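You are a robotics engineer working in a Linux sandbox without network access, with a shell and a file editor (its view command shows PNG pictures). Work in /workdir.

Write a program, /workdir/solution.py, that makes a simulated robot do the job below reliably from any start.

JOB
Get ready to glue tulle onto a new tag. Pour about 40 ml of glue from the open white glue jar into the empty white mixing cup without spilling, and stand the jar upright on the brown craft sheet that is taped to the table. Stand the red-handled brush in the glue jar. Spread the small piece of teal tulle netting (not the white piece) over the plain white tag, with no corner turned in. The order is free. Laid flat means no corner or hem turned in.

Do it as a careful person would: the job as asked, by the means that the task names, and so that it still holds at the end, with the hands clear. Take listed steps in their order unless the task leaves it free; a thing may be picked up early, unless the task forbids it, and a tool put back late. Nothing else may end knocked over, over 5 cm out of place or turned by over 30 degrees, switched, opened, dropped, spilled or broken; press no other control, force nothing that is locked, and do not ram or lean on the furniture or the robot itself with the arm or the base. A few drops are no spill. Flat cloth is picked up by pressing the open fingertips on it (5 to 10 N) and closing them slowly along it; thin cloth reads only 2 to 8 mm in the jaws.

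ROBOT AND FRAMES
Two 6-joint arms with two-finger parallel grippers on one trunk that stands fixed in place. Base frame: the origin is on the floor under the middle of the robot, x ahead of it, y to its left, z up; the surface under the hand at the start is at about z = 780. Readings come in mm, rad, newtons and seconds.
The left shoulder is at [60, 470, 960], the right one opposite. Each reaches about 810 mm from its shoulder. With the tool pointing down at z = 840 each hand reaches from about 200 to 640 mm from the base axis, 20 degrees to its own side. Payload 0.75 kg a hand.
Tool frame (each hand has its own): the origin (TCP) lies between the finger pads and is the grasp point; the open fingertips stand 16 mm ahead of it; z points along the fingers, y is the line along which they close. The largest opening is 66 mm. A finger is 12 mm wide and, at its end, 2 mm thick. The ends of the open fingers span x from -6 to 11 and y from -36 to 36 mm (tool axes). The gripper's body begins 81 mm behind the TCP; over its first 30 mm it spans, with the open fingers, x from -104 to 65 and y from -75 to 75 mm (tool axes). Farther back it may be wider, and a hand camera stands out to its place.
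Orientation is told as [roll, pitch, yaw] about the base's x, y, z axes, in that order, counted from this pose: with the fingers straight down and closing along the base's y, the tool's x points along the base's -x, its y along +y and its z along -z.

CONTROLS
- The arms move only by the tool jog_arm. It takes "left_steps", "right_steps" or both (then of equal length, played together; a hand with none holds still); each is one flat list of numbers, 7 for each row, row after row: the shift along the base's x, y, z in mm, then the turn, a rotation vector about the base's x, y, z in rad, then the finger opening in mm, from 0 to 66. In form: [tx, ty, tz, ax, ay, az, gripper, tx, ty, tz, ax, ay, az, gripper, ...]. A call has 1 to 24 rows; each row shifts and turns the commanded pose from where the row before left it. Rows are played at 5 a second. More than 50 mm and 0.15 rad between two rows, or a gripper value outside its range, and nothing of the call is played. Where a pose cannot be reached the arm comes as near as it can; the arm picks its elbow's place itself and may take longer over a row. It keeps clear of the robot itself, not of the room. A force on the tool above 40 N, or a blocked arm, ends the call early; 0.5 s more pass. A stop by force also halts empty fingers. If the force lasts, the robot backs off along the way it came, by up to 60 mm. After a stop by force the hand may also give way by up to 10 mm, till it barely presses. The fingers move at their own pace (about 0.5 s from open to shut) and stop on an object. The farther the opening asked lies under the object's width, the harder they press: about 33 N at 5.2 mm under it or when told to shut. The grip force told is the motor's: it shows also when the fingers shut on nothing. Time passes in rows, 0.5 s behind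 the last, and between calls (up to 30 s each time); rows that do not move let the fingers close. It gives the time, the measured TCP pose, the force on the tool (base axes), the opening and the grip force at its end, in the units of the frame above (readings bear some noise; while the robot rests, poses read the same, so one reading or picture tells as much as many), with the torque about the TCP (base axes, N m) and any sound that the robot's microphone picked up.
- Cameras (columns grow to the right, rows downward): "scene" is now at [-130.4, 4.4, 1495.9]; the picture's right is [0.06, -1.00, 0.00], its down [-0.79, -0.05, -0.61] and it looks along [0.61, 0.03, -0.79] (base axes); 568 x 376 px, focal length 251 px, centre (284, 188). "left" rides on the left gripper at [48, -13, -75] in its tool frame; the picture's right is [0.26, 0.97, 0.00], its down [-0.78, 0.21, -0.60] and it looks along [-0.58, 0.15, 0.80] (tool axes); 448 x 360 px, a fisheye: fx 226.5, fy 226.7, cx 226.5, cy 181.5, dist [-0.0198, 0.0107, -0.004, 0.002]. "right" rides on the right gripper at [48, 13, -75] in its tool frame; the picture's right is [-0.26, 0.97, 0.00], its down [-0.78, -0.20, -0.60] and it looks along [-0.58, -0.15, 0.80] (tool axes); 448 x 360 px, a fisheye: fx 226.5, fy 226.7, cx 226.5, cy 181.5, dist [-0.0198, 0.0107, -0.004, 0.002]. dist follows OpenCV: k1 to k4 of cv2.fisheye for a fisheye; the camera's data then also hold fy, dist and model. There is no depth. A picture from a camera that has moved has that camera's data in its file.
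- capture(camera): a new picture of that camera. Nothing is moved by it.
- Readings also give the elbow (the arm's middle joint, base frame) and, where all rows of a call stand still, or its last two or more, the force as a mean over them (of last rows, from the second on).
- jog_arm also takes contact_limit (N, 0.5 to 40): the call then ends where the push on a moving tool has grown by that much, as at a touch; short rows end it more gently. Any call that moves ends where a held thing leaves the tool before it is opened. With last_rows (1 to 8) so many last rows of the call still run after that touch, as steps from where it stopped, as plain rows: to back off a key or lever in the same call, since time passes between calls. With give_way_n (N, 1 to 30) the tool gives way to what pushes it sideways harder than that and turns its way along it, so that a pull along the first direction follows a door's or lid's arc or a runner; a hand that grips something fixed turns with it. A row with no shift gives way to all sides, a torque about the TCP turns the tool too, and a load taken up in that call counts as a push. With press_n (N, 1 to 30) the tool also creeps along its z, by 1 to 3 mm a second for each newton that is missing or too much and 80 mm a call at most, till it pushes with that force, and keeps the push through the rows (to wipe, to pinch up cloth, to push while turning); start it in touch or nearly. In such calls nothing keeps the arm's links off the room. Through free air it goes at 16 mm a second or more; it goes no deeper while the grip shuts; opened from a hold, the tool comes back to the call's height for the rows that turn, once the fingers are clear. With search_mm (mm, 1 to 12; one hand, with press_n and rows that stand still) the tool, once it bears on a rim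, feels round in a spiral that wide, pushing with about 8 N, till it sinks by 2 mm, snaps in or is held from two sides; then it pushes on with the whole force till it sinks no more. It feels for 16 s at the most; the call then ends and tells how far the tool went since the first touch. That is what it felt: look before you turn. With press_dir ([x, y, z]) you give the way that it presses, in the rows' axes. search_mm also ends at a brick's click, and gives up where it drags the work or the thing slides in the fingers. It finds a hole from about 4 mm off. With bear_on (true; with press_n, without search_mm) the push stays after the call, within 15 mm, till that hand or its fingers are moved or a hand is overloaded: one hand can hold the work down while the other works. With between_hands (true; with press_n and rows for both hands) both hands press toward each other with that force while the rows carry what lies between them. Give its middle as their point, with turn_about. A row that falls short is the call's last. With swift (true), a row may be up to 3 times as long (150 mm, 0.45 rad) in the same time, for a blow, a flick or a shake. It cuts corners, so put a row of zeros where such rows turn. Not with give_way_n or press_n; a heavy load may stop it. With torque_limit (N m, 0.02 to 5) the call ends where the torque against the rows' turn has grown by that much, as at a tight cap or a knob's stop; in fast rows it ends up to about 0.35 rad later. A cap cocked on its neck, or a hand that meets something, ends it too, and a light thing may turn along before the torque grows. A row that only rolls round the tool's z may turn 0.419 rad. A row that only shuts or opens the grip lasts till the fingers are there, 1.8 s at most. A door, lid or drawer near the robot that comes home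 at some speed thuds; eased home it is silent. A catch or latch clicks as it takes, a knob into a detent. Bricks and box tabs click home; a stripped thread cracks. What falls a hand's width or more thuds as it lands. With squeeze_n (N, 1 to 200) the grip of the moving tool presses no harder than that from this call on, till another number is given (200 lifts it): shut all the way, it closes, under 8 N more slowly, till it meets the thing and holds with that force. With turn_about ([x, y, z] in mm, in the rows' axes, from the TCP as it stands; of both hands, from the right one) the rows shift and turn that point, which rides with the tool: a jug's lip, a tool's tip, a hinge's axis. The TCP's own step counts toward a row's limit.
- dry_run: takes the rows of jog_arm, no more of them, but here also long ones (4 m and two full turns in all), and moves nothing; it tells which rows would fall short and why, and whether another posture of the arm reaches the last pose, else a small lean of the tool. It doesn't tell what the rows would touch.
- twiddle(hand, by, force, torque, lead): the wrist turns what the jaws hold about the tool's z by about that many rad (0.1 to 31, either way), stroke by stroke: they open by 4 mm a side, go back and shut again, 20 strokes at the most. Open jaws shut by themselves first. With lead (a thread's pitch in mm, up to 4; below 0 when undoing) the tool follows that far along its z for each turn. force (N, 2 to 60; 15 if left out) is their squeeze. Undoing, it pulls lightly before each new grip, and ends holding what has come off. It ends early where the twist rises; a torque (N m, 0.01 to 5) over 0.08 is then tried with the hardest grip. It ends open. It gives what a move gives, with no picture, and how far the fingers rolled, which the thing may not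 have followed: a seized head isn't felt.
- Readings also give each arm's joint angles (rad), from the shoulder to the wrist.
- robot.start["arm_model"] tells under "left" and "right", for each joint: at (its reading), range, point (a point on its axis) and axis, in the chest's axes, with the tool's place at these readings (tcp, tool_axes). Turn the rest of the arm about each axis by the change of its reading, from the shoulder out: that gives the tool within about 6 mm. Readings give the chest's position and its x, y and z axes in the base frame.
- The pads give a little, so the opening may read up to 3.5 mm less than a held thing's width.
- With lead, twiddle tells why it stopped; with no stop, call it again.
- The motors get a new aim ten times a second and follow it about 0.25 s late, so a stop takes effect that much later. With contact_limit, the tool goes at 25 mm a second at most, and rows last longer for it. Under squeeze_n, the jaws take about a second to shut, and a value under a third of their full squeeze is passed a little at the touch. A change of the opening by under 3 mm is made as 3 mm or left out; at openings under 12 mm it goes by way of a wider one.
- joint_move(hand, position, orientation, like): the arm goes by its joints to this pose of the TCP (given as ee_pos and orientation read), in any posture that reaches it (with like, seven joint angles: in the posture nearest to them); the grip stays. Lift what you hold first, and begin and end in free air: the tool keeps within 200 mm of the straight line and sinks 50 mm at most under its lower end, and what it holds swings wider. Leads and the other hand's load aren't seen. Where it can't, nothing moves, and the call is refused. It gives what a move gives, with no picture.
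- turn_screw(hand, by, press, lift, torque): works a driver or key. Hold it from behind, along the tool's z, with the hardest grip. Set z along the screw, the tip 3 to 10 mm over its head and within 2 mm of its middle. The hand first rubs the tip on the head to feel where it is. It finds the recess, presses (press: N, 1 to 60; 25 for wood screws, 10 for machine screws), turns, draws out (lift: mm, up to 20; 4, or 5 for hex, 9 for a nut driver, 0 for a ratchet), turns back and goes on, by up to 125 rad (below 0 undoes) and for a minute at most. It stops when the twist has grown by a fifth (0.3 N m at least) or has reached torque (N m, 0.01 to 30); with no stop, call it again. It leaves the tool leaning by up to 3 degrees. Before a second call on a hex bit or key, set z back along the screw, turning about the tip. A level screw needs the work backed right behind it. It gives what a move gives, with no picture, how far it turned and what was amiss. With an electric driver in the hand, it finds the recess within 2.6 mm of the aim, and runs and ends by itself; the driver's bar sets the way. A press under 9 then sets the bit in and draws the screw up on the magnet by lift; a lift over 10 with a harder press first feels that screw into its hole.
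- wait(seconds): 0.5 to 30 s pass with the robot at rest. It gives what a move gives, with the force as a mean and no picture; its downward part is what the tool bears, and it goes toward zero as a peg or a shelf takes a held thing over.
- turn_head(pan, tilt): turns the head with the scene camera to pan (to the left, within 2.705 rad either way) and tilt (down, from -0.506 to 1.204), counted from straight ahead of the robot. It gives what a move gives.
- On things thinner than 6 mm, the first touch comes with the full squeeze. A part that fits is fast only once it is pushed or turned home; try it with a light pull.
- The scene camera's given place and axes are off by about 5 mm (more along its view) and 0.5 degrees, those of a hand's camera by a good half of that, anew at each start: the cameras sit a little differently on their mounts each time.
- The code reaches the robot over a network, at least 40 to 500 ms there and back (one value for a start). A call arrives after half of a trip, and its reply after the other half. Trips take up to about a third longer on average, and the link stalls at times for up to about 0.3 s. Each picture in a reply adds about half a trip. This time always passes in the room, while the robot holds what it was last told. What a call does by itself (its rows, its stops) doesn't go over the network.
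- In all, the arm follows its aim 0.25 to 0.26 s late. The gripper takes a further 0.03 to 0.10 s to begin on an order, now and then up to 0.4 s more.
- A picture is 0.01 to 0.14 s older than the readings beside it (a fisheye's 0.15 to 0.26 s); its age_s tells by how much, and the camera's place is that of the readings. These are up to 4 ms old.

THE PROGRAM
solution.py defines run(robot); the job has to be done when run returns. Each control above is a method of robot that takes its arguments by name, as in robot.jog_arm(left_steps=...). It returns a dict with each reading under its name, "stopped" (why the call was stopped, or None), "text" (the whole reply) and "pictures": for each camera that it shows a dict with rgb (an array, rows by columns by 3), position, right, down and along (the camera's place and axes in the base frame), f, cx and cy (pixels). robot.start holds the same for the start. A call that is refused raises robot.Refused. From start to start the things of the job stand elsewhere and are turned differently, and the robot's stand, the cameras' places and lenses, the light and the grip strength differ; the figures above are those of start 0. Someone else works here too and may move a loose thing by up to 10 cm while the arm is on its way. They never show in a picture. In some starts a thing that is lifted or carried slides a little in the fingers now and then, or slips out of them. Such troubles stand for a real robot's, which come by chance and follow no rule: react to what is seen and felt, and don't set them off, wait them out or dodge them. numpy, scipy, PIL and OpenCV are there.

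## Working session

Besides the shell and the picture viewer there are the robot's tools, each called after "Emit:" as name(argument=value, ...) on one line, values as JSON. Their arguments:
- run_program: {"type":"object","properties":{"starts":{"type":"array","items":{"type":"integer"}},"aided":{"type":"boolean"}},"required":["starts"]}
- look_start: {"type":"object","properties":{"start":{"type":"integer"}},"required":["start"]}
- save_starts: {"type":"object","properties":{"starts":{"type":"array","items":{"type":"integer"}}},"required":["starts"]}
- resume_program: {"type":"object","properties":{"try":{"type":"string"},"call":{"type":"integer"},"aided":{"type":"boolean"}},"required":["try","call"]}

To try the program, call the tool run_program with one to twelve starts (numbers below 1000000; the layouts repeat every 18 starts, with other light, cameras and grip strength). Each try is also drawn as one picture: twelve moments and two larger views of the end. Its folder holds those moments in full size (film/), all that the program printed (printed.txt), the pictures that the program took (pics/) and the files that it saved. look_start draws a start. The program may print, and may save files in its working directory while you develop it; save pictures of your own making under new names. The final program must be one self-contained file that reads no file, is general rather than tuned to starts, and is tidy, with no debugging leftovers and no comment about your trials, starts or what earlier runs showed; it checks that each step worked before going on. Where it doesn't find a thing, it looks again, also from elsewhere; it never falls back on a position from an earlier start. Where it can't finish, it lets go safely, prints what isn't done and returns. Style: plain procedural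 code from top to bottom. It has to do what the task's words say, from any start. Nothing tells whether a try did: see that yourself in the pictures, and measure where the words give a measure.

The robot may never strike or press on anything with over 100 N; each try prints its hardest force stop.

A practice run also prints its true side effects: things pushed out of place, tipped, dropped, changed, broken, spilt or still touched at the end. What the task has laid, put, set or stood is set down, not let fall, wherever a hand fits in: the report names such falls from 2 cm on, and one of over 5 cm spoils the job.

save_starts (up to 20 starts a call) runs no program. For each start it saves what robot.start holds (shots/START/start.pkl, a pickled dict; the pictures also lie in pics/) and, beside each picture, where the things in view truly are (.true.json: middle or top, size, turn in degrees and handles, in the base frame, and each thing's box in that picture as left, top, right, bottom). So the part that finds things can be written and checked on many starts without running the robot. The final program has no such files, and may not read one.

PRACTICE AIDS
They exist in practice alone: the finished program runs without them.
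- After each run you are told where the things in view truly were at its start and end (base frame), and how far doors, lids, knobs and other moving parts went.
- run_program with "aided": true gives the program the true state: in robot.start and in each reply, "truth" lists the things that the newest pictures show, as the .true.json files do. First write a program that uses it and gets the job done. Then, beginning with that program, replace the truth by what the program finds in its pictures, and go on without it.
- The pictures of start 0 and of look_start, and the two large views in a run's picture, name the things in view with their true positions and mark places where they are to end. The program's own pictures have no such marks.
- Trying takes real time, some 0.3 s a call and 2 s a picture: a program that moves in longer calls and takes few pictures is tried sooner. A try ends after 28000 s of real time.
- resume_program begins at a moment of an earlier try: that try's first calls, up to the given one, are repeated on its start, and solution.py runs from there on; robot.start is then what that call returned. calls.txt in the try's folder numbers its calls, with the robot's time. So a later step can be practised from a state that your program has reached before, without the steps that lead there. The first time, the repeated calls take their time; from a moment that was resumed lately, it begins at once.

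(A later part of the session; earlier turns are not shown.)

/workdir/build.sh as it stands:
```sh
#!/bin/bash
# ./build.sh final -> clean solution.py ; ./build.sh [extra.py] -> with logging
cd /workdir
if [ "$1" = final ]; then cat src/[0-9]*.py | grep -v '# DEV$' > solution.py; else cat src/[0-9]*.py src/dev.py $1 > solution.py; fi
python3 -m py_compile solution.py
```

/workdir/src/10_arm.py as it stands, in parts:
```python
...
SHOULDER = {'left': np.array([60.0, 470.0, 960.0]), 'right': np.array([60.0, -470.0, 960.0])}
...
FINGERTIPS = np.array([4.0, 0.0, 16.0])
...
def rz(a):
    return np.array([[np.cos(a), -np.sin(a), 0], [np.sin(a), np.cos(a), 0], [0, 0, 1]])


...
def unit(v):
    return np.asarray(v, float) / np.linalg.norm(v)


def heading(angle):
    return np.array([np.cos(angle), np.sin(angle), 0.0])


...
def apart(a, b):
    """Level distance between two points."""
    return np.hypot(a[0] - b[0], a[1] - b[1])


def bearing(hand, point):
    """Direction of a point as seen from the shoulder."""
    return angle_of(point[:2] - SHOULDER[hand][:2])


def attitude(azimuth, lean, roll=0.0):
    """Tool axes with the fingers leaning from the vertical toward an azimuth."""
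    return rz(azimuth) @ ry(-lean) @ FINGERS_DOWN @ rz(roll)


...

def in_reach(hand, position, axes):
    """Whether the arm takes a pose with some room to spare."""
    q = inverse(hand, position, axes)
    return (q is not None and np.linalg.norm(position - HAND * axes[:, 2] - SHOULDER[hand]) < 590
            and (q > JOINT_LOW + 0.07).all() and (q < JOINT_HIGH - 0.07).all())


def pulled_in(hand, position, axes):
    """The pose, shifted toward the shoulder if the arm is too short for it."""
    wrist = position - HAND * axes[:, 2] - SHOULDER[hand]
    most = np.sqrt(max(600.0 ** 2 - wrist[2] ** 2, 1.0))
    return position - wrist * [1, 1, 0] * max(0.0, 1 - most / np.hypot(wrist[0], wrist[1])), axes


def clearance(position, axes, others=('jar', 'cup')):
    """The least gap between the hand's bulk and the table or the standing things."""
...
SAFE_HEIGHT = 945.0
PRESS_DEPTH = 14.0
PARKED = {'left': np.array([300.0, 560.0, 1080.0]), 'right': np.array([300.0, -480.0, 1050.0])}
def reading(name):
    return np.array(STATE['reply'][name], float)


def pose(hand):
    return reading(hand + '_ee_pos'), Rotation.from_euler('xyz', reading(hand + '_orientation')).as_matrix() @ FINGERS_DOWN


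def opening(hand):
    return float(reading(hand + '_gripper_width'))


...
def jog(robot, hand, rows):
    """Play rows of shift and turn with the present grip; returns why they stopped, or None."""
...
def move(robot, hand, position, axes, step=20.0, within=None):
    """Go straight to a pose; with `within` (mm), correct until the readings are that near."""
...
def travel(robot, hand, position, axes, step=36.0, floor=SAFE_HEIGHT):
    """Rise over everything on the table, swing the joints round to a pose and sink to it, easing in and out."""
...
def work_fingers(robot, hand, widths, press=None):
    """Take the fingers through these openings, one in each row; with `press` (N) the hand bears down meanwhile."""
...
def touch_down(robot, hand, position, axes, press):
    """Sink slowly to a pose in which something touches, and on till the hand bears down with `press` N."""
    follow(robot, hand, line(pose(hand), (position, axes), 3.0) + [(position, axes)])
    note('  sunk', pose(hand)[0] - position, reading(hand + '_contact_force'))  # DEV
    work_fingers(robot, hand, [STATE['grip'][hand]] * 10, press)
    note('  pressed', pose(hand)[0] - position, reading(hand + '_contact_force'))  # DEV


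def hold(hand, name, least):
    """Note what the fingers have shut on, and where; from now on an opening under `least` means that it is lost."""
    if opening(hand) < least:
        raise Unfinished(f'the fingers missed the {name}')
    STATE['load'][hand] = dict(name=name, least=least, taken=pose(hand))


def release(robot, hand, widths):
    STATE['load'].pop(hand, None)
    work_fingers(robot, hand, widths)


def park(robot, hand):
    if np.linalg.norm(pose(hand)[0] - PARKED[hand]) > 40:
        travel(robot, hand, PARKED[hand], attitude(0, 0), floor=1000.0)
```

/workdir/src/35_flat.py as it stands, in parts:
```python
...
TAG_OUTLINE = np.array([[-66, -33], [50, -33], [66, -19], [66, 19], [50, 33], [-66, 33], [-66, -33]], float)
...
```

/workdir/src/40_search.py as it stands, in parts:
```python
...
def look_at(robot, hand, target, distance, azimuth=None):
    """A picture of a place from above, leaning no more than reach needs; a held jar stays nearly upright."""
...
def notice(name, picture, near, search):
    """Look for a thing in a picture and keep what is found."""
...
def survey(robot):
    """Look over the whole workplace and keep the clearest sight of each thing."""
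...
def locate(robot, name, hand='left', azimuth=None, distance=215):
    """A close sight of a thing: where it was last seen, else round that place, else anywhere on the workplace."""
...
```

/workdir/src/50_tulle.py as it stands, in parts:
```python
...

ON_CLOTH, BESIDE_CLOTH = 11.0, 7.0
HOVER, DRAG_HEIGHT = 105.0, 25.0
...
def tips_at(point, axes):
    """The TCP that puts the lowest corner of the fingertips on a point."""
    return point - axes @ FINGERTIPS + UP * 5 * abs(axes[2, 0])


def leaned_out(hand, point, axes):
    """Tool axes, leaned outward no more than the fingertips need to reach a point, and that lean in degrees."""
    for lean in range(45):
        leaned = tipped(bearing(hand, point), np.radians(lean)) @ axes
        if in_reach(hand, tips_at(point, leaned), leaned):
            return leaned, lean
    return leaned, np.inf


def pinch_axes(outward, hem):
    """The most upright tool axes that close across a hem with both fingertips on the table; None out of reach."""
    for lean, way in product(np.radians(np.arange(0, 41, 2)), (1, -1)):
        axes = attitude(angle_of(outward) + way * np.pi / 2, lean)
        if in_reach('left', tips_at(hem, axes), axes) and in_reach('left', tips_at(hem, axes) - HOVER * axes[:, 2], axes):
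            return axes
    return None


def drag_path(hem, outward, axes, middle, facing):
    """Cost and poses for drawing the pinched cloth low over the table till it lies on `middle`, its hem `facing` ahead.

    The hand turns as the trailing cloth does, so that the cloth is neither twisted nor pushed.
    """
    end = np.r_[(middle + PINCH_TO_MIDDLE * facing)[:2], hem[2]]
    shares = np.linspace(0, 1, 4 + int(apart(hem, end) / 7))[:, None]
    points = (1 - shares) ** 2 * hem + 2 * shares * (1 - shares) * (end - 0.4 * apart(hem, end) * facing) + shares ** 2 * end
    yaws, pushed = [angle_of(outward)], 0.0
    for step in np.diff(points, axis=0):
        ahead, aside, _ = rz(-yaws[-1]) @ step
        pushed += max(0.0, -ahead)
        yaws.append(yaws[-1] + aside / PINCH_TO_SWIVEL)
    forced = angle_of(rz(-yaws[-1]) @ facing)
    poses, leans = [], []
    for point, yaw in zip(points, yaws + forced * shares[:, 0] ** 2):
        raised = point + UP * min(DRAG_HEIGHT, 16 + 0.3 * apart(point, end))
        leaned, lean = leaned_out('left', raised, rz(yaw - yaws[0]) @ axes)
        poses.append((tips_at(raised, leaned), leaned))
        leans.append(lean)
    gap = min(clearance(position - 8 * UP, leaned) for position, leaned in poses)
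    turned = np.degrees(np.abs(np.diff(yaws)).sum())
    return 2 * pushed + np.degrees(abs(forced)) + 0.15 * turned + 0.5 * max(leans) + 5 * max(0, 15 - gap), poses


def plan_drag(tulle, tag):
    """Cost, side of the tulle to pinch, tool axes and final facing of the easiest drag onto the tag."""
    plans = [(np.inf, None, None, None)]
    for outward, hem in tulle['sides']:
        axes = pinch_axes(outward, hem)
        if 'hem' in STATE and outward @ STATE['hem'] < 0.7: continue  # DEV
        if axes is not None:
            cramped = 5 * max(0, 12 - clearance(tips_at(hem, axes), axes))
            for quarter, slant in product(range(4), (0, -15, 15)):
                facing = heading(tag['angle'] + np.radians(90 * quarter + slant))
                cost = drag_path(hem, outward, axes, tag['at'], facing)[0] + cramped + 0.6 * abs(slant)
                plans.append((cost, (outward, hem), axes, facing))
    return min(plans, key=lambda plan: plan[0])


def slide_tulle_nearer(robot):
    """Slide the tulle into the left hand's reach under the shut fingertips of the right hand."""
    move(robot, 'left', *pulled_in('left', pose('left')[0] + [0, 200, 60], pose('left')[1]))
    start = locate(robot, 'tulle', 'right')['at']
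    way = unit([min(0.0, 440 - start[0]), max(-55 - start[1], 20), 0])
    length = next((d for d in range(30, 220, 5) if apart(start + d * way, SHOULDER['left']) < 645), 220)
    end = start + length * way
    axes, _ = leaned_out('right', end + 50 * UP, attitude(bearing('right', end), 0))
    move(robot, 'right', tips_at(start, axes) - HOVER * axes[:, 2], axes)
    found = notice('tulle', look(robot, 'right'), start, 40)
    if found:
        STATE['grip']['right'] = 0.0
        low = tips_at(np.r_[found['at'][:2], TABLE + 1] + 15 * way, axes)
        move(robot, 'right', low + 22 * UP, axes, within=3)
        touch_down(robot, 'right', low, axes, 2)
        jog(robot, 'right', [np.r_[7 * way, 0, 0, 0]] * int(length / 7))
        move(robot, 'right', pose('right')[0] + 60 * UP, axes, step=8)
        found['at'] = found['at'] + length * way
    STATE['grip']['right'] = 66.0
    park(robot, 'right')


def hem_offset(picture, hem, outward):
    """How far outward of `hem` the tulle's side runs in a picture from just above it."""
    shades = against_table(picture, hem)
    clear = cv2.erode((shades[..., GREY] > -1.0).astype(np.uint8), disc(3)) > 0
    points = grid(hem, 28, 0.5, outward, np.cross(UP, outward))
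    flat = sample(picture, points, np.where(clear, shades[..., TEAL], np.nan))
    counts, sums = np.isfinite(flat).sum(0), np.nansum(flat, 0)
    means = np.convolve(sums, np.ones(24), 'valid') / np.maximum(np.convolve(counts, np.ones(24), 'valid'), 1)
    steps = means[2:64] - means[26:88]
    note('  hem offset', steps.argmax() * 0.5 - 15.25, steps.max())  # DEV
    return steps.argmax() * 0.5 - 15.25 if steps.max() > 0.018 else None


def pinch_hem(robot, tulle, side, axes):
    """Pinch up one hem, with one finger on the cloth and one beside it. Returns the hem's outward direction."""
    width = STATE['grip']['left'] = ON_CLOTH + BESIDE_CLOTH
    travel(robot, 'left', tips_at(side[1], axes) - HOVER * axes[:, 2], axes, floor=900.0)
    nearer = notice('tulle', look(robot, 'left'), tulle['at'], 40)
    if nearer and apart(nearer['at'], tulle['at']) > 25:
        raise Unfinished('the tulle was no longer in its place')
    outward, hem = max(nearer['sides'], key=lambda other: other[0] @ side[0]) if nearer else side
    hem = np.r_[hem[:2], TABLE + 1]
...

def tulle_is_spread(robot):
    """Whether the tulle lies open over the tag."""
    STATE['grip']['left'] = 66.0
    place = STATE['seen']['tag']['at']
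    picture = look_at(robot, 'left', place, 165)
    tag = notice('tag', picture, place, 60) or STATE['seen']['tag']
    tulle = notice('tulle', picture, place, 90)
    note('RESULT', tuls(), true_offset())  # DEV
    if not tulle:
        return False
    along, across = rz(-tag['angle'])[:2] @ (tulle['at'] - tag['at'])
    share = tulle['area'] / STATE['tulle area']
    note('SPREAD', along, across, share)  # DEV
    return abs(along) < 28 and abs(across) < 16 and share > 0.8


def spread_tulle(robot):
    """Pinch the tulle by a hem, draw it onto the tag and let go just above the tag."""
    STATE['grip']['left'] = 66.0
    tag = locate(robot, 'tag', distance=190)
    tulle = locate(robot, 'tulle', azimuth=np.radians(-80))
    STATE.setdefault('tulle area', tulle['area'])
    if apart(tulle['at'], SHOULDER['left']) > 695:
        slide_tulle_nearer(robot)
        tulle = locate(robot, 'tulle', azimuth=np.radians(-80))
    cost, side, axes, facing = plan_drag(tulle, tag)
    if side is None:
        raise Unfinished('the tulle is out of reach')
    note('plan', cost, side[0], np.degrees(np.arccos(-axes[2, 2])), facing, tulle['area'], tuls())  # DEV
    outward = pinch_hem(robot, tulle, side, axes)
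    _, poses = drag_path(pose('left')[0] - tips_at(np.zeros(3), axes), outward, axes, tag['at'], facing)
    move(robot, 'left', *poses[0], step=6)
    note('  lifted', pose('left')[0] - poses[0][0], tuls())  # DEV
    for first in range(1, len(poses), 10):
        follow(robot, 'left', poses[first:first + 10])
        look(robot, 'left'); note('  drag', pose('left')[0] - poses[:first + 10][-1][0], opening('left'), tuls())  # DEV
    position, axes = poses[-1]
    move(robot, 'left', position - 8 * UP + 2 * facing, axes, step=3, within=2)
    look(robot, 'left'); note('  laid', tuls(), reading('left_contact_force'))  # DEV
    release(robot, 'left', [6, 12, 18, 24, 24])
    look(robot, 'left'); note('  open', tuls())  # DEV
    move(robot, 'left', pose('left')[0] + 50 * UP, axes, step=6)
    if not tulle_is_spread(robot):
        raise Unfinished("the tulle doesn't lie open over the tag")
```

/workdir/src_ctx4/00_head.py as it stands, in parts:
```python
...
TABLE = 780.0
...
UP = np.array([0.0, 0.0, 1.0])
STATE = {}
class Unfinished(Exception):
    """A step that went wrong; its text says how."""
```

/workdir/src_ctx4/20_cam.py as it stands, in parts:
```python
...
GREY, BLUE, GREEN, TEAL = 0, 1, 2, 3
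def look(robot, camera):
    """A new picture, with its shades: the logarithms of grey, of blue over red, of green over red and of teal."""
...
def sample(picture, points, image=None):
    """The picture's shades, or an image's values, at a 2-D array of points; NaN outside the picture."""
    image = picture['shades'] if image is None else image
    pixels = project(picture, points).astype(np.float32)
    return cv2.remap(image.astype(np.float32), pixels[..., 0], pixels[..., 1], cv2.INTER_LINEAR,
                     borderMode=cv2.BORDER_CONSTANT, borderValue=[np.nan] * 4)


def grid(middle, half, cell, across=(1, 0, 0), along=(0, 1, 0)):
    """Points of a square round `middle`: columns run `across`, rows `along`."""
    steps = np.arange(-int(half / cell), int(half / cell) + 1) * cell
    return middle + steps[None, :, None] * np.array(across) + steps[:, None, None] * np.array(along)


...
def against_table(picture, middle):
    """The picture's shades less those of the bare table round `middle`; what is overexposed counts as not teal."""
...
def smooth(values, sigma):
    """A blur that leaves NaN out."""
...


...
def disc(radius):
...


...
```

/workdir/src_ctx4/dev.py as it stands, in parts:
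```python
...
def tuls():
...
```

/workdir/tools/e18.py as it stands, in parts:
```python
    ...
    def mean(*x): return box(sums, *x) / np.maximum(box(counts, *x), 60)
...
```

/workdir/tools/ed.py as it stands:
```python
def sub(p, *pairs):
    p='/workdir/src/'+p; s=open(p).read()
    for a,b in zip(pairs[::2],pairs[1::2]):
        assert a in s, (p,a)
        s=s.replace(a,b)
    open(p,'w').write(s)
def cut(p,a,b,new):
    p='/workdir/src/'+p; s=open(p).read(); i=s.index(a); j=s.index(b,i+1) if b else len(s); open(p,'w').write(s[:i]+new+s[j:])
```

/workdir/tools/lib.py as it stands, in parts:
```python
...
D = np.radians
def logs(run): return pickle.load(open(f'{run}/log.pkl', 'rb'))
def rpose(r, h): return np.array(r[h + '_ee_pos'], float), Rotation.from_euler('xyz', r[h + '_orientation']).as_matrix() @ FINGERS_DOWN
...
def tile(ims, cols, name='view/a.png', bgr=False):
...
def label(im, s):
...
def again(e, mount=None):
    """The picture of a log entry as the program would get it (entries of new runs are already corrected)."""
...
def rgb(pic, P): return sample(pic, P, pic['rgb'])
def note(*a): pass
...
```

```bash
cd /workdir && python3 - <<'E'
exec(open('tools/lib.py').read())
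ims=[];ims2=[]
for s,k in ((17,8),(17,9),(17,10),(4,9),(13,9),(6,9)):
    L=logs(f'runs/022_start{s}'); e=L[k]; pic=again(e); p,a=rpose(e['reply'],'left'); c=p+a@FINGERTIPS; c[2]=782
    o=a[:,1]*np.sign(a[1,1]); P=grid(c,40,0.3,o,np.cross(UP,o))
    ims.append(label(rgb(pic,P),f'{s}#{k}'))
    sh=against_table(pic,c); clear = cv2.erode((sh[..., GREY] > -1.0).astype(np.uint8), disc(3)) > 0
    ims2.append(128+1500*smooth(sample(pic,P,np.where(clear,sh[...,TEAL],np.nan)),2))
tile(ims+ims2,6)
E
```

```text
(no output)
```

View /workdir/view/a.png

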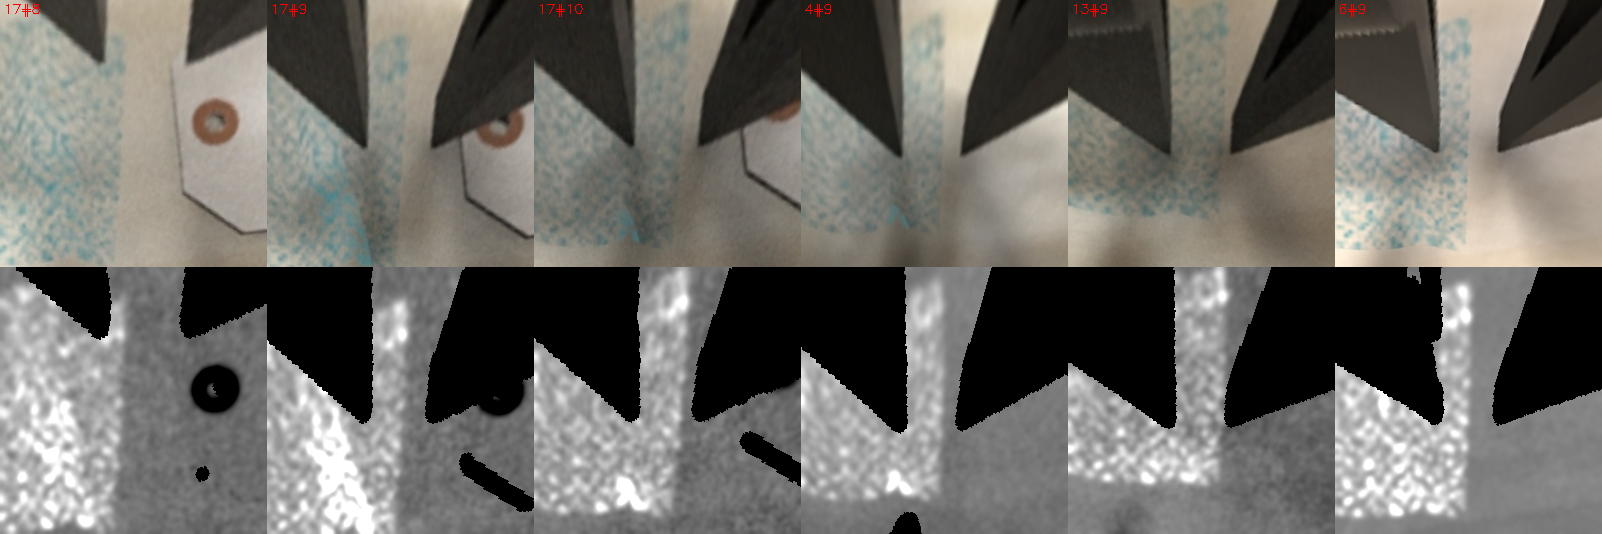

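```bash
cd /workdir && python3 - <<'E'
exec(open('tools/ed.py').read())
sub('10_arm.py',"PRESS_DEPTH = 14.0","PRESS_DEPTH = 22.0",
"def in_reach(hand, position, axes):","def in_reach(hand, position, axes, span=590.0):",
"SHOULDER[hand]) < 590\n","SHOULDER[hand]) < span\n")
sub('50_tulle.py',"ON_CLOTH, BESIDE_CLOTH = 11.0, 7.0","ON_CLOTH, BESIDE_CLOTH = 10.5, 7.5",
"""        if in_reach('left', tips_at(hem, axes), axes) and in_reach('left', tips_at(hem, axes) - HOVER * axes[:, 2], axes):
""","""        low = tips_at(hem, axes)
        if in_reach('left', low, axes, 585) and in_reach('left', low - HOVER * axes[:, 2], axes, 598):
""",
"""            cramped = 5 * max(0, 12 - clearance(tips_at(hem, axes), axes))
""","""            awkward = 5 * max(0, 12 - clearance(tips_at(hem, axes), axes)) + 0.5 * lean_of(axes)
""","+ cramped +","+ awkward +",
"""def leaned_out(""",'''def lean_of(axes):
    return np.degrees(np.arccos(min(1.0, -axes[2, 2])))


def leaned_out(''',
"np.degrees(np.arccos(-axes[2, 2]))","lean_of(axes)",
"""    counts, sums = np.isfinite""","""    flat = smooth(flat, 2)
    flat = np.minimum(flat, np.median(np.r_[flat[:, :45][np.isfinite(flat[:, :45])], 0.0]))
    counts, sums = np.isfinite""",
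"steps.max() > 0.018 else","steps.max() > 0.012 else")
cut('50_tulle.py','def slide_tulle_nearer(','def hem_offset(','''def plan_slide(tulle, tag):
    """The shift that brings the tulle well into the left hand's reach, or as near as the tag and the brush allow."""
    outline = np.linspace(TAG_OUTLINE[:-1], TAG_OUTLINE[1:], 15).reshape(-1, 2)
    obstacles = [(tag['at'] + outline @ rz(tag['angle']).T[:2], 22.0)]
    if brush := STATE['seen'].get('brush'):
        obstacles.append((brush['at'] + np.outer(np.linspace(-70, 120, 20), brush['along']), 8.0))
    square = np.array([outward for outward, _ in tulle['sides']]).T

    def gaps(shift):
        return np.array([((points - tulle['at'] - shift) @ square).max(1).min() - 36 - margin for points, margin in obstacles])

    shifts = [np.zeros(3)]
    for angle in np.radians(np.arange(75, 181, 15)):
        for length in range(20, 240, 5):
            if (gaps(length * heading(angle)) < np.minimum(gaps(0), 0)).any():
                break
            shifts.append(length * heading(angle))
    return min(shifts, key=lambda shift: max(apart(tulle['at'] + shift, SHOULDER['left']), 615) + 0.2 * np.linalg.norm(shift))


def slide_tulle(robot, shift):
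    """Slide the tulle over the table under the shut fingertips of the right hand."""
    move(robot, 'left', *pulled_in('left', pose('left')[0] + [0, 200, 60], pose('left')[1]))
    start = locate(robot, 'tulle', 'right')['at']
    axes, _ = leaned_out('right', start + shift + 50 * UP, attitude(bearing('right', start + shift), 0))
    move(robot, 'right', tips_at(start, axes) - HOVER * axes[:, 2], axes)
    found = notice('tulle', look(robot, 'right'), start, 40)
    if found:
        STATE['grip']['right'] = 0.0
        low = tips_at(np.r_[found['at'][:2], TABLE + 1] + 12 * unit(shift), axes)
        move(robot, 'right', low + 22 * UP, axes, within=3)
        touch_down(robot, 'right', low, axes, 2)
        count = int(np.linalg.norm(shift) / 7)
        jog(robot, 'right', [np.r_[shift / count, 0, 0, 0]] * count)
        move(robot, 'right', pose('right')[0] + 60 * UP, axes, step=8)
        note('  slid', shift, tuls())  # DEV
        found['at'] = found['at'] + shift
    STATE['grip']['right'] = 66.0
    park(robot, 'right')


''')
cut('50_tulle.py','def pinch_hem(','def tulle_is_spread(','''def hover_over_hem(robot, tulle, side, axes):
    """Look at the chosen hem from above it; returns its outward direction, its middle and the tool axes for it."""
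    STATE['grip']['left'] = ON_CLOTH + BESIDE_CLOTH
    travel(robot, 'left', tips_at(side[1], axes) - HOVER * axes[:, 2], axes, floor=900.0)
    nearer = notice('tulle', look(robot, 'left'), tulle['at'], 40)
    if nearer and apart(nearer['at'], tulle['at']) > 25:
        raise Unfinished('the tulle was no longer in its place')
    outward, hem = max(nearer['sides'], key=lambda other: other[0] @ side[0]) if nearer else side
    better = pinch_axes(outward, hem)
    return outward, np.r_[hem[:2], TABLE + 1], better if better is not None and better[:, 1] @ axes[:, 1] > 0.9 else axes


def pinch_hem(robot, outward, hem, axes):
    """Pinch up a hem with one finger on the cloth and one beside it, setting the fingers anew till they straddle it."""
    straddle = tips_at(-outward * (ON_CLOTH - BESIDE_CLOTH) / 2, axes)
    for _ in range(3):
        move(robot, 'left', hem + straddle + 22 * UP, axes, step=15, within=2)
        offset = hem_offset(look(robot, 'left'), hem, outward)
        if offset is None:
            raise Unfinished('the tulle was no longer in its place')
        hem = hem + offset * outward
        if abs(offset) < 5:
            break
    aim = hem + straddle - 1.5 * heading(bearing('left', hem))
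    for attempt in range(3):
        touch_down(robot, 'left', aim, axes, 2)
        hem[2] = (pose('left')[0] - straddle)[2]
        hem = hem + (hem_offset(look(robot, 'left'), hem, outward) or 0.0) * outward
        miss = pose('left')[0] - straddle - hem
        note('  down', miss @ outward, miss @ np.cross(UP, outward), hem[2], tuls())  # DEV
        if attempt == 2 or -2.0 < miss @ outward < 2.5:
            break
        aim = hem + straddle - 0.7 * (pose('left')[0] - aim) * [1, 1, 0]
        move(robot, 'left', pose('left')[0] + 35 * UP, axes, step=8)
        move(robot, 'left', aim + 15 * UP, axes, within=2)
    width = STATE['grip']['left']
    work_fingers(robot, 'left', [width] * 3 + [*np.repeat(np.arange(width - 4, 2, -4), 2), 0, 0, 0], 3)
    note('PINCH', opening('left'), ON_CLOTH - miss @ outward, 'lean', lean_of(axes), tuls())  # DEV
    hold('left', 'tulle', 0.35)


''')
cut('50_tulle.py',"    if apart(tulle['at'], SHOULDER['left']) > 695:","    if side is None:",'''    cost, side, axes, facing = plan_drag(tulle, tag)
    if (side is None or lean_of(axes) > 19 or cost > 70) and (shift := plan_slide(tulle, tag)).any():
        slide_tulle(robot, shift)
        tulle = locate(robot, 'tulle', azimuth=np.radians(-80))
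        cost, side, axes, facing = plan_drag(tulle, tag)
''')
sub('50_tulle.py',"    outward = pinch_hem(robot, tulle, side, axes)\n","    outward, hem, axes = hover_over_hem(robot, tulle, side, axes)\n    pinch_hem(robot, outward, hem, axes)\n",
"""        look(robot, 'left'); note('  drag', pose('left')[0] - poses[:first + 10][-1][0], opening('left'), tuls())  # DEV
""","",
"""    look(robot, 'left'); note('  open', tuls())  # DEV
""","",
"""    look(robot, 'left'); note('  laid', tuls(), reading('left_contact_force'))  # DEV
""","""    note('  laid', tuls(), reading('left_contact_force'))  # DEV
""")
E
cat > tools/e20.py <<'E'
def plain_run(robot):
    STATE.update(reply=robot.start, grip={hand: 66.0 for hand in SHOULDER}, lag={hand: np.zeros(6) for hand in SHOULDER}, load={}, mount={}, seen={})
    park(robot, 'right')
    survey(robot)
    for n in range(3):
        try:
            spread_tulle(robot); break
        except Unfinished as e:
            note('TROUBLE', str(e))
            if 'lie open' in str(e): break
            release(robot, 'left', [12, 24]); move(robot, 'left', pose('left')[0] + 50 * UP, pose('left')[1], step=8); STATE['grip']['left'] = 66.0
    place = STATE['seen']['tag']['at']
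    def stat(pic, s): note('EXPO', s, float(((pic['rgb'] / 255.) ** 2.2).mean()), float((pic['rgb'].max(2) > 250).mean()), float(pic['rgb'][300:330, 40:70].mean()))
    for k in range(3): stat(look(robot, 'left'), 'again')
    STATE['reply'] = robot.wait(seconds=6); stat(look(robot, 'left'), 'waited')
    for az in (-170, -110, 40, 110):
        try: stat(look_at(robot, 'left', place, 200, D(az)), az)
        except Unfinished: pass
E
./build.sh tools/e20.py; python3 - <<'E'
exec(open('/workdir/tools/lib.py').read())
rows=pickle.load(open('/workdir/tools/layouts.pkl','rb'))
for s,T in rows.items():
    c=np.array(T['tulle piece']['centre'],float); K=np.array(T['tulle piece']['own_corners'],float)
    mk=lambda c,K:dict(at=c,sides=[(heading(D(8+90*k)),c+36*heading(D(8+90*k))) for k in range(4)])
    g=T['white chipboard tag']; tag=dict(at=np.array(g['centre'],float),angle=D(g['yaw']+90))
    STATE['seen']={n:dict(at=np.array(T[m]['centre'],float)) for n,m in (('jar','glue jar'),('cup','mixing cup'))}
    STATE['seen']['brush']=dict(at=np.array(T['glue brush']['centre'],float)-[25,0,0],along=np.array([1.,0,0]))
    cost,side,axes,facing=plan_drag(mk(c,K),tag); sh=plan_slide(mk(c,K),tag); c2,s2,a2,f2=plan_drag(mk(c+sh,K),tag)
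    print(s,f'{cost:.0f}',side and side[0][:2],side and round(lean_of(axes)),'slide',sh[:2],f'{c2:.0f}',s2[0][:2],round(lean_of(a2)))
E
```

```text
0 17 [-1.  -0.1] 12 slide [-14.1  14.1] 14 [-0.1  1. ] 4
1 35 [-0.1  1. ] 20 slide [-15.  26.] 29 [-0.1  1. ] 2
2 24 [-0.1  1. ] 38 slide [-15.  26.] 11 [-0.1  1. ] 18
3 inf None None slide [-31.1 115.9] 3 [-0.1  1. ] 0
4 20 [-0.1  1. ] 38 slide [-18.1  67.6] 5 [-0.1  1. ] 2
5 37 [-0.1  1. ] 14 slide [-12.5  21.7] 30 [-0.1  1. ] 2
6 29 [-0.1  1. ] 20 slide [-15.  26.] 22 [-0.1  1. ] 2
7 19 [-0.1  1. ] 20 slide [-15.  26.] 9 [-0.1  1. ] 2
8 17 [-0.1  1. ] 14 slide [-6.5 24.1] 11 [-0.1  1. ] 4
9 35 [-0.1  1. ] 38 slide [-18.1  67.6] 20 [-0.1  1. ] 2
10 37 [-0.1  1. ] 20 slide [-15.  26.] 25 [-0.1  1. ] 2
11 inf None None slide [-31.1 115.9] 19 [-0.1  1. ] 0
12 inf None None slide [-31.1 115.9] 11 [-0.1  1. ] 0
13 25 [-0.1  1. ] 20 slide [-15.  26.] 16 [-0.1  1. ] 2
14 15 [-0.1  1. ] 20 slide [-15.  26.] 6 [-0.1  1. ] 2
15 43 [1.  0.1] 28 slide [-12.5  21.7] 51 [1.  0.1] 20
16 24 [-1.  -0.1] 4 slide [0. 0.] 24 [-1.  -0.1] 4
17 21 [-0.1  1. ] 38 slide [0. 0.] 21 [-0.1  1. ] 38
```

```bash
cd /workdir && sed -i 's/0.15 \* turned/0.4 * turned/' src/50_tulle.py && ./build.sh tools/e20.py && python3 - <<'E'
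exec(open('/workdir/tools/lib.py').read())
rows=pickle.load(open('/workdir/tools/layouts.pkl','rb'))
for s,T in rows.items():
    c=np.array(T['tulle piece']['centre'],float); K=np.array(T['tulle piece']['own_corners'],float)
    mk=lambda c,K:dict(at=c,sides=[(heading(D(8+90*k)),c+36*heading(D(8+90*k))) for k in range(4)])
    g=T['white chipboard tag']; tag=dict(at=np.array(g['centre'],float),angle=D(g['yaw']+90))
    STATE['seen']={n:dict(at=np.array(T[m]['centre'],float)) for n,m in (('jar','glue jar'),('cup','mixing cup'))}
    STATE['seen']['brush']=dict(at=np.array(T['glue brush']['centre'],float)-[25,0,0],along=np.array([1.,0,0]))
    cost,side,axes,facing=plan_drag(mk(c,K),tag); sh=plan_slide(mk(c,K),tag); c2,s2,a2,f2=plan_drag(mk(c+sh,K),tag)
    print(s,f'{cost:.0f}',side and side[0][:2],side and round(lean_of(axes)),f'{c2:.0f}',s2[0][:2],round(lean_of(a2)),end=' | ')
E
```

```text
0 30 [-0.1  1. ] 14 26 [-0.1  1. ] 4 | 1 42 [-0.1  1. ] 20 37 [-0.1  1. ] 2 | 2 27 [-0.1  1. ] 38 12 [-0.1  1. ] 18 | 3 inf None None 5 [-0.1  1. ] 0 | 4 21 [-0.1  1. ] 38 8 [-0.1  1. ] 2 | 5 56 [-0.1  1. ] 14 48 [-0.1  1. ] 2 | 6 35 [-0.1  1. ] 20 28 [-0.1  1. ] 2 | 7 25 [-0.1  1. ] 20 15 [-0.1  1. ] 2 | 8 25 [-0.1  1. ] 14 19 [-0.1  1. ] 4 | 9 38 [-0.1  1. ] 38 23 [-0.1  1. ] 2 | 10 42 [-0.1  1. ] 20 31 [-0.1  1. ] 2 | 11 inf None None 29 [-0.1  1. ] 0 | 12 inf None None 14 [-0.1  1. ] 0 | 13 33 [-0.1  1. ] 20 23 [-0.1  1. ] 2 | 14 20 [-0.1  1. ] 20 10 [-0.1  1. ] 2 | 15 52 [-0.1  1. ] 20 75 [1.  0.1] 20 | 16 37 [-0.1  1. ] 0 37 [-0.1  1. ] 0 | 17 23 [-0.1  1. ] 38 23 [-0.1  1. ] 38 | 
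```

Emit:
run_program(starts=[2,6,9,10,11,15,16,17,22], aided=true)

```text
start 2: the program ran to its end; ended at 121 s after 64 calls; force stops 0; side effects: none; picture: runs/023_start2/film.png
truly, at the start (base frame, mm): glue jar middle [502.0, 291.0, 822.0], turned -167.0 degrees; mixing cup middle [491.0, 174.0, 805.0], turned 109.0 degrees; craft sheet top [740.0, 70.0, 780.0], turned -90.0 degrees; glue brush middle [338.0, -55.0, 785.0], turned -90.0 degrees; tulle piece middle [490.0, -51.0, 783.0], its own corners [[450.0, -20.0, 780.0], [461.0, -92.0, 781.0], [530.0, -84.0, 781.0], [518.0, -9.0, 782.0]], 99% lying open; white chipboard tag top [451.0, 74.0, 781.0], turned -76.0 degrees; white chipboard tag middle [451.0, 74.0, 781.0], turned -76.0 degrees; tulle piece middle [688.0, 291.0, 783.0], its own corners [[625.0, 336.0, 781.0], [628.0, 239.0, 781.0], [750.0, 238.0, 781.0], [747.0, 345.0, 782.0]], 92% lying open
truly, at the end (base frame, mm): glue jar middle [502.0, 291.0, 822.0], turned -167.0 degrees; mixing cup middle [491.0, 174.0, 805.0], turned 109.0 degrees; glue brush middle [338.0, -55.0, 785.0], turned -90.0 degrees; tulle piece middle [459.0, 77.0, 786.0], its own corners [[411.0, 84.0, 789.0], [456.0, 27.0, 782.0], [510.0, 71.0, 782.0], [459.0, 122.0, 801.0]], 94% lying open; white chipboard tag top [451.0, 74.0, 781.0], turned -76.0 degrees; white chipboard tag middle [451.0, 74.0, 781.0], turned -76.0 degrees; decorated tag middle [735.0, 49.0, 792.0], turned -87.0 degrees; tulle piece middle [688.0, 291.0, 783.0], its own corners [[625.0, 336.0, 781.0], [628.0, 239.0, 781.0], [750.0, 238.0, 781.0], [747.0, 345.0, 782.0]], 92% lying open; paper towel middle [689.0, -199.0, 782.0], its own corners [[661.0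, -116.0, 782.0], [611.0, -238.0, 781.0], [718.0, -282.0, 780.0], [768.0, -160.0, 781.0]], 100% lying open; brown chipboard tag middle [650.0, 430.0, 781.0], turned -87.0 degrees; heat tool middle [647.0, -479.0, 805.0], turned -65.0 degrees; glue jar lid middle [827.0, -75.0, 787.0], turned -90.0 degrees

start 6: the program ran to its end; ended at 115 s after 56 calls; force stops 0; side effects: none; picture: runs/023_start6/film.png
truly, at the start (base frame, mm): glue jar middle [405.0, 181.0, 822.0], turned -79.0 degrees; mixing cup middle [359.0, 297.0, 805.0], turned 107.0 degrees; craft sheet top [690.0, 70.0, 780.0], turned -90.0 degrees; glue brush middle [288.0, -55.0, 785.0], turned -90.0 degrees; tulle piece middle [440.0, -51.0, 783.0], its own corners [[400.0, -20.0, 780.0], [411.0, -92.0, 781.0], [480.0, -84.0, 781.0], [468.0, -9.0, 782.0]], 99% lying open; white chipboard tag top [377.0, 74.0, 781.0], turned -86.0 degrees; white chipboard tag middle [377.0, 74.0, 781.0], turned -86.0 degrees
truly, at the end (base frame, mm): glue jar middle [405.0, 181.0, 822.0], turned -79.0 degrees; mixing cup middle [359.0, 297.0, 805.0], turned 107.0 degrees; glue brush middle [288.0, -55.0, 785.0], turned -90.0 degrees; tulle piece middle [377.0, 72.0, 785.0], its own corners [[330.0, 91.0, 782.0], [361.0, 25.0, 782.0], [425.0, 53.0, 783.0], [387.0, 119.0, 793.0]], 98% lying open; white chipboard tag top [377.0, 74.0, 781.0], turned -86.0 degrees; white chipboard tag middle [377.0, 74.0, 781.0], turned -86.0 degrees; decorated tag middle [685.0, 49.0, 792.0], turned -87.0 degrees; tulle piece middle [638.0, 291.0, 783.0], its own corners [[575.0, 336.0, 781.0], [578.0, 239.0, 781.0], [700.0, 238.0, 781.0], [697.0, 345.0, 782.0]], 92% lying open; heat tool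 middle [597.0, -479.0, 805.0], turned -65.0 degrees; paper towel middle [639.0, -199.0, 782.0], its own corners [[611.0, -116.0, 782.0], [561.0, -238.0, 781.0], [668.0, -282.0, 780.0], [718.0, -160.0, 781.0]], 100% lying open; brown chipboard tag middle [600.0, 430.0, 781.0], turned -87.0 degrees

start 9: the program ran to its end; ended at 130 s after 68 calls; force stops 0; side effects: none; picture: runs/023_start9/film.png
truly, at the start (base frame, mm): glue jar middle [499.0, 396.0, 822.0], turned -91.0 degrees; mixing cup middle [348.0, 353.0, 805.0], turned -27.0 degrees; craft sheet top [740.0, 70.0, 780.0], turned -90.0 degrees; glue brush middle [338.0, -55.0, 785.0], turned -90.0 degrees; tulle piece middle [490.0, -51.0, 783.0], its own corners [[450.0, -20.0, 780.0], [461.0, -92.0, 781.0], [530.0, -84.0, 781.0], [518.0, -9.0, 782.0]], 99% lying open; white chipboard tag top [455.0, 140.0, 781.0], turned -141.0 degrees; heat tool middle [647.0, -479.0, 805.0], turned -65.0 degrees; white chipboard tag middle [455.0, 140.0, 781.0], turned -141.0 degrees; brown chipboard tag middle [650.0, 430.0, 781.0], turned -87.0 degrees; tulle piece middle [688.0, 291.0, 783.0], its own corners [[625.0, 336.0, 781.0], [628.0, 239.0, 781.0], [750.0, 238.0, 781.0], [747.0, 345.0, 782.0]], 92% lying open; sponge middle [765.0, -480.0, 796.0]
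truly, at the end (base frame, mm): glue jar middle [499.0, 396.0, 822.0], turned -91.0 degrees; mixing cup middle [348.0, 353.0, 805.0], turned -27.0 degrees; craft sheet top [740.0, 70.0, 780.0], turned -90.0 degrees; glue brush middle [338.0, -55.0, 785.0], turned -90.0 degrees; tulle piece middle [454.0, 138.0, 784.0], its own corners [[406.0, 157.0, 785.0], [437.0, 91.0, 782.0], [501.0, 117.0, 783.0], [468.0, 187.0, 785.0]], 100% lying open; white chipboard tag top [455.0, 140.0, 781.0], turned -141.0 degrees; white chipboard tag middle [455.0, 140.0, 781.0], turned -141.0 degrees; tulle piece middle [688.0, 291.0, 783.0], its own corners [[625.0, 336.0, 781.0], [628.0, 239.0, 781.0], [750.0, 238.0, 781.0], [747.0, 345.0, 782.0]], 92% lying open; decorated tag middle [735.0, 49.0, 792.0], turned -87.0 degrees; brown chipboard tag middle [650.0, 430.0, 781.0], turned -87.0 degrees; paper towel middle [689.0, -199.0, 782.0], its own corners [[661.0, -116.0, 782.0], [611.0, -238.0, 781.0], [718.0, -282.0, 780.0], [768.0, -160.0, 781.0]], 100% lying open; heat tool middle [647.0, -479.0, 805.0], turned -65.0 degrees

start 10: the program ran to its end; ended at 100 s after 57 calls; force stops 0; side effects: none; picture: runs/023_start10/film.png
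truly, at the start (base frame, mm): glue jar middle [419.0, 249.0, 822.0], turned 84.0 degrees; mixing cup middle [309.0, 356.0, 805.0], turned -153.0 degrees; craft sheet top [690.0, 70.0, 780.0], turned -90.0 degrees; glue brush middle [288.0, -55.0, 785.0], turned -90.0 degrees; tulle piece middle [440.0, -51.0, 783.0], its own corners [[400.0, -20.0, 780.0], [411.0, -92.0, 781.0], [480.0, -84.0, 781.0], [468.0, -9.0, 782.0]], 99% lying open; white chipboard tag top [433.0, 109.0, 781.0], turned 47.0 degrees; white chipboard tag middle [433.0, 109.0, 781.0], turned 47.0 degrees
truly, at the end (base frame, mm): glue jar middle [419.0, 249.0, 822.0], turned 84.0 degrees; mixing cup middle [309.0, 356.0, 805.0], turned -153.0 degrees; craft sheet top [690.0, 70.0, 780.0], turned -90.0 degrees; glue brush middle [288.0, -55.0, 785.0], turned -90.0 degrees; tulle piece middle [432.0, 109.0, 786.0], its own corners [[414.0, 155.0, 787.0], [388.0, 86.0, 782.0], [453.0, 63.0, 782.0], [470.0, 138.0, 793.0]], 95% lying open; white chipboard tag top [433.0, 109.0, 781.0], turned 47.0 degrees; white chipboard tag middle [433.0, 109.0, 781.0], turned 47.0 degrees; decorated tag middle [685.0, 49.0, 792.0], turned -87.0 degrees; tulle piece middle [638.0, 291.0, 783.0], its own corners [[575.0, 336.0, 781.0], [578.0, 238.0, 781.0], [700.0, 238.0, 781.0], [697.0, 345.0, 782.0]], 92% lying open; brown chipboard tag middle [600.0, 430.0, 781.0], turned -87.0 degrees; heat tool middle [597.0, -479.0, 805.0], turned -65.0 degrees; paper towel middle [639.0, -199.0, 782.0], its own corners [[611.0, -116.0, 782.0], [561.0, -238.0, 781.0], [667.0, -282.0, 780.0], [718.0, -160.0, 781.0]], 100% lying open; glue jar lid middle [777.0, -75.0, 787.0], turned -90.0 degrees

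start 11: the program ran to its end; ended at 128 s after 67 calls; force stops 0; side effects: none; picture: runs/023_start11/film.png
truly, at the start (base frame, mm): glue jar middle [423.0, 470.0, 822.0], turned 128.0 degrees; mixing cup middle [271.0, 485.0, 805.0], turned -111.0 degrees; craft sheet top [690.0, -30.0, 780.0], turned -90.0 degrees; glue brush middle [288.0, -155.0, 785.0], turned -90.0 degrees; tulle piece middle [440.0, -151.0, 783.0], its own corners [[400.0, -120.0, 780.0], [411.0, -192.0, 781.0], [480.0, -184.0, 781.0], [468.0, -109.0, 782.0]], 99% lying open; white chipboard tag top [352.0, 313.0, 781.0], turned 139.0 degrees; heat tool switch middle [602.0, -590.0, 834.0], slid to 0.0 (shut 0.0, open 10.0); heat tool middle [597.0, -579.0, 805.0], turned -65.0 degrees; paper towel middle [639.0, -299.0, 782.0], its own corners [[611.0, -216.0, 782.0], [561.0, -338.0, 781.0], [668.0, -382.0, 780.0], [718.0, -260.0, 781.0]], 100% lying open; white chipboard tag middle [352.0, 313.0, 781.0], turned 139.0 degrees; sponge middle [715.0, -580.0, 796.0]
truly, at the end (base frame, mm): glue jar middle [423.0, 470.0, 822.0], turned 128.0 degrees; mixing cup middle [271.0, 485.0, 805.0], turned -111.0 degrees; craft sheet top [690.0, -30.0, 780.0], turned -90.0 degrees; glue brush middle [288.0, -155.0, 785.0], turned -90.0 degrees; tulle piece middle [352.0, 306.0, 784.0], its own corners [[335.0, 353.0, 783.0], [305.0, 288.0, 782.0], [367.0, 256.0, 783.0], [397.0, 327.0, 790.0]], 99% lying open; white chipboard tag top [352.0, 313.0, 781.0], turned 139.0 degrees; white chipboard tag middle [352.0, 313.0, 781.0], turned 139.0 degrees; brown chipboard tag middle [600.0, 330.0, 781.0], turned -87.0 degrees; tulle piece middle [638.0, 191.0, 783.0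], its own corners [[575.0, 236.0, 781.0], [578.0, 139.0, 781.0], [700.0, 138.0, 781.0], [697.0, 245.0, 782.0]], 92% lying open; grey chipboard tag middle [600.0, 530.0, 781.0], turned -88.0 degrees; heat tool middle [597.0, -579.0, 805.0], turned -65.0 degrees; dream stamp middle [750.0, 335.0, 793.0], turned -84.0 degrees; thanks stamp middle [740.0, 425.0, 793.0], turned -93.0 degrees
truly, parts that move: heat tool switch slides from 0 (shut) to 10 (open) mm: 0 at the start, 0 to 0 on the way, 0 at the end

start 15: the program ran to its end; ended at 96 s after 50 calls; force stops 0; side effects: none; picture: runs/023_start15/film.png
truly, at the start (base frame, mm): glue jar middle [443.0, 182.0, 822.0], turned -88.0 degrees; mixing cup middle [287.0, 153.0, 805.0], turned 162.0 degrees; craft sheet top [690.0, 70.0, 780.0], turned -90.0 degrees; glue brush middle [288.0, -55.0, 785.0], turned -90.0 degrees; tulle piece middle [440.0, -51.0, 783.0], its own corners [[400.0, -20.0, 780.0], [411.0, -92.0, 781.0], [480.0, -84.0, 781.0], [468.0, -9.0, 782.0]], 99% lying open; white chipboard tag top [450.0, 74.0, 782.0], turned 106.0 degrees; white chipboard tag middle [450.0, 74.0, 781.0], turned 106.0 degrees; tulle piece middle [638.0, 291.0, 783.0], its own corners [[575.0, 336.0, 781.0], [578.0, 239.0, 781.0], [700.0, 238.0, 781.0], [697.0, 345.0, 782.0]], 92% lying open; brown chipboard tag middle [600.0, 430.0, 781.0], turned -87.0 degrees
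truly, at the end (base frame, mm): glue jar middle [443.0, 182.0, 822.0], turned -88.0 degrees; mixing cup middle [287.0, 153.0, 805.0], turned 162.0 degrees; craft sheet top [690.0, 70.0, 780.0], turned -90.0 degrees; glue brush middle [288.0, -55.0, 785.0], turned -90.0 degrees; tulle piece middle [451.0, 72.0, 784.0], its own corners [[402.0, 85.0, 783.0], [439.0, 24.0, 782.0], [500.0, 57.0, 783.0], [460.0, 123.0, 786.0]], 99% lying open; white chipboard tag top [450.0, 74.0, 782.0], turned 106.0 degrees; white chipboard tag middle [450.0, 74.0, 781.0], turned 106.0 degrees; decorated tag middle [685.0, 49.0, 792.0], turned -87.0 degrees; tulle piece middle [638.0, 291.0, 783.0], its own corners [[575.0, 336.0, 781.0], [578.0, 239.0, 781.0], [700.0, 238.0, 781.0], [697.0, 345.0, 782.0]], 92% lying open; paper towel middle [639.0, -199.0, 782.0], its own corners [[611.0, -116.0, 782.0], [561.0, -238.0, 781.0], [668.0, -282.0, 780.0], [718.0, -160.0, 781.0]], 100% lying open; glue jar lid middle [777.0, -75.0, 787.0], turned -90.0 degrees; heat tool middle [597.0, -479.0, 805.0], turned -65.0 degrees; brown chipboard tag middle [600.0, 430.0, 781.0], turned -87.0 degrees

start 16: the program ran to its end; ended at 98 s after 54 calls; force stops 0; side effects: none; picture: runs/023_start16/film.png
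truly, at the start (base frame, mm): glue jar middle [463.0, 259.0, 822.0], turned 131.0 degrees; mixing cup middle [352.0, 231.0, 805.0], turned -17.0 degrees; craft sheet top [690.0, 120.0, 780.0], turned -90.0 degrees; glue brush middle [288.0, -5.0, 785.0], turned -90.0 degrees; tulle piece middle [440.0, -1.0, 783.0], its own corners [[400.0, 30.0, 780.0], [411.0, -42.0, 781.0], [480.0, -34.0, 781.0], [468.0, 41.0, 782.0]], 99% lying open; white chipboard tag top [342.0, 116.0, 781.0], turned -80.0 degrees; white chipboard tag middle [342.0, 116.0, 781.0], turned -80.0 degrees; tulle piece middle [638.0, 341.0, 783.0], its own corners [[575.0, 386.0, 781.0], [578.0, 289.0, 781.0], [700.0, 288.0, 781.0], [697.0, 395.0, 782.0]], 92% lying open; brown chipboard tag middle [600.0, 480.0, 781.0], turned -87.0 degrees
truly, at the end (base frame, mm): glue jar middle [463.0, 259.0, 822.0], turned 131.0 degrees; mixing cup middle [352.0, 231.0, 805.0], turned -17.0 degrees; craft sheet top [690.0, 120.0, 780.0], turned -90.0 degrees; glue brush middle [288.0, -5.0, 785.0], turned -90.0 degrees; tulle piece middle [355.0, 125.0, 785.0], its own corners [[304.0, 127.0, 784.0], [353.0, 75.0, 783.0], [406.0, 121.0, 783.0], [351.0, 176.0, 787.0]], 99% lying open; white chipboard tag top [342.0, 116.0, 781.0], turned -80.0 degrees; white chipboard tag middle [342.0, 116.0, 781.0], turned -80.0 degrees; decorated tag middle [685.0, 99.0, 792.0], turned -87.0 degrees; tulle piece middle [638.0, 341.0, 783.0], its own corners [[575.0, 386.0, 781.0], [578.0, 289.0, 781.0], [700.0, 288.0, 781.0], [697.0, 395.0, 782.0]], 92% lying open; heat tool middle [597.0, -429.0, 805.0], turned -65.0 degrees; paper towel middle [639.0, -149.0, 782.0], its own corners [[611.0, -66.0, 782.0], [561.0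, -188.0, 781.0], [668.0, -232.0, 780.0], [718.0, -110.0, 781.0]], 100% lying open
truly, parts that move: heat tool switch slides from 0 (shut) to 10 (open) mm: 0 at the start, 0 to 0 on the way, 0 at the end

start 17: the program ran to its end; ended at 107 s after 54 calls; force stops 3, the hardest at 40 N; side effects: none; picture: runs/023_start17/film.png
truly, at the start (base frame, mm): glue jar middle [511.0, 201.0, 822.0], turned -153.0 degrees; mixing cup middle [330.0, 199.0, 805.0], turned 33.0 degrees; craft sheet top [740.0, 70.0, 780.0], turned -90.0 degrees; glue brush middle [338.0, -55.0, 785.0], turned -90.0 degrees; tulle piece middle [490.0, -51.0, 783.0], its own corners [[450.0, -20.0, 780.0], [461.0, -92.0, 781.0], [530.0, -84.0, 781.0], [518.0, -9.0, 782.0]], 99% lying open; white chipboard tag top [488.0, 69.0, 781.0], turned -179.0 degrees; white chipboard tag middle [488.0, 69.0, 781.0], turned -179.0 degrees
truly, at the end (base frame, mm): glue jar middle [511.0, 201.0, 822.0], turned -153.0 degrees; mixing cup middle [330.0, 199.0, 805.0], turned 33.0 degrees; craft sheet top [740.0, 70.0, 780.0], turned -90.0 degrees; glue brush middle [338.0, -55.0, 785.0], turned -90.0 degrees; tulle piece middle [477.0, 79.0, 785.0], its own corners [[438.0, 113.0, 787.0], [445.0, 41.0, 782.0], [514.0, 44.0, 783.0], [504.0, 121.0, 785.0]], 99% lying open; white chipboard tag top [488.0, 69.0, 781.0], turned -179.0 degrees; white chipboard tag middle [488.0, 69.0, 781.0], turned -179.0 degrees; decorated tag middle [735.0, 49.0, 792.0], turned -87.0 degrees; tulle piece middle [688.0, 291.0, 783.0], its own corners [[625.0, 336.0, 781.0], [628.0, 238.0, 781.0], [750.0, 238.0, 781.0], [747.0, 345.0, 782.0]], 92% lying open; paper towel middle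 [689.0, -199.0, 782.0], its own corners [[661.0, -116.0, 782.0], [611.0, -238.0, 781.0], [717.0, -282.0, 780.0], [768.0, -160.0, 781.0]], 100% lying open; glue jar lid middle [827.0, -75.0, 787.0], turned -90.0 degrees; brown chipboard tag middle [650.0, 430.0, 781.0], turned -87.0 degrees; heat tool middle [647.0, -479.0, 805.0], turned -65.0 degrees

start 22: the program ran to its end; ended at 148 s after 81 calls; force stops 0; side effects: none; picture: runs/023_start22/film.png
truly, at the start (base frame, mm): glue jar middle [504.0, 298.0, 822.0], turned 94.0 degrees; mixing cup middle [361.0, 402.0, 805.0], turned -118.0 degrees; craft sheet top [740.0, 70.0, 780.0], turned -90.0 degrees; glue brush middle [338.0, -55.0, 785.0], turned -90.0 degrees; tulle piece middle [490.0, -51.0, 783.0], its own corners [[450.0, -20.0, 780.0], [461.0, -92.0, 781.0], [530.0, -84.0, 781.0], [518.0, -9.0, 782.0]], 99% lying open; white chipboard tag top [472.0, 180.0, 781.0], turned 93.0 degrees; white chipboard tag middle [472.0, 180.0, 781.0], turned 93.0 degrees
truly, at the end (base frame, mm): glue jar middle [504.0, 298.0, 822.0], turned 94.0 degrees; mixing cup middle [361.0, 402.0, 805.0], turned -118.0 degrees; craft sheet top [740.0, 70.0, 780.0], turned -90.0 degrees; glue brush middle [338.0, -55.0, 785.0], turned -90.0 degrees; tulle piece middle [477.0, 183.0, 784.0], its own corners [[428.0, 195.0, 782.0], [466.0, 135.0, 781.0], [527.0, 169.0, 783.0], [484.0, 233.0, 789.0]], 97% lying open; white chipboard tag top [472.0, 180.0, 781.0], turned 93.0 degrees; white chipboard tag middle [472.0, 180.0, 781.0], turned 93.0 degrees; tulle piece middle [688.0, 291.0, 783.0], its own corners [[625.0, 336.0, 781.0], [628.0, 239.0, 781.0], [750.0, 238.0, 781.0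], [747.0, 345.0, 782.0]], 92% lying open; decorated tag middle [735.0, 49.0, 792.0], turned -87.0 degrees; brown chipboard tag middle [650.0, 430.0, 781.0], turned -87.0 degrees; heat tool middle [647.0, -479.0, 805.0], turned -65.0 degrees; dream stamp middle [800.0, 435.0, 793.0], turned -84.0 degrees
```

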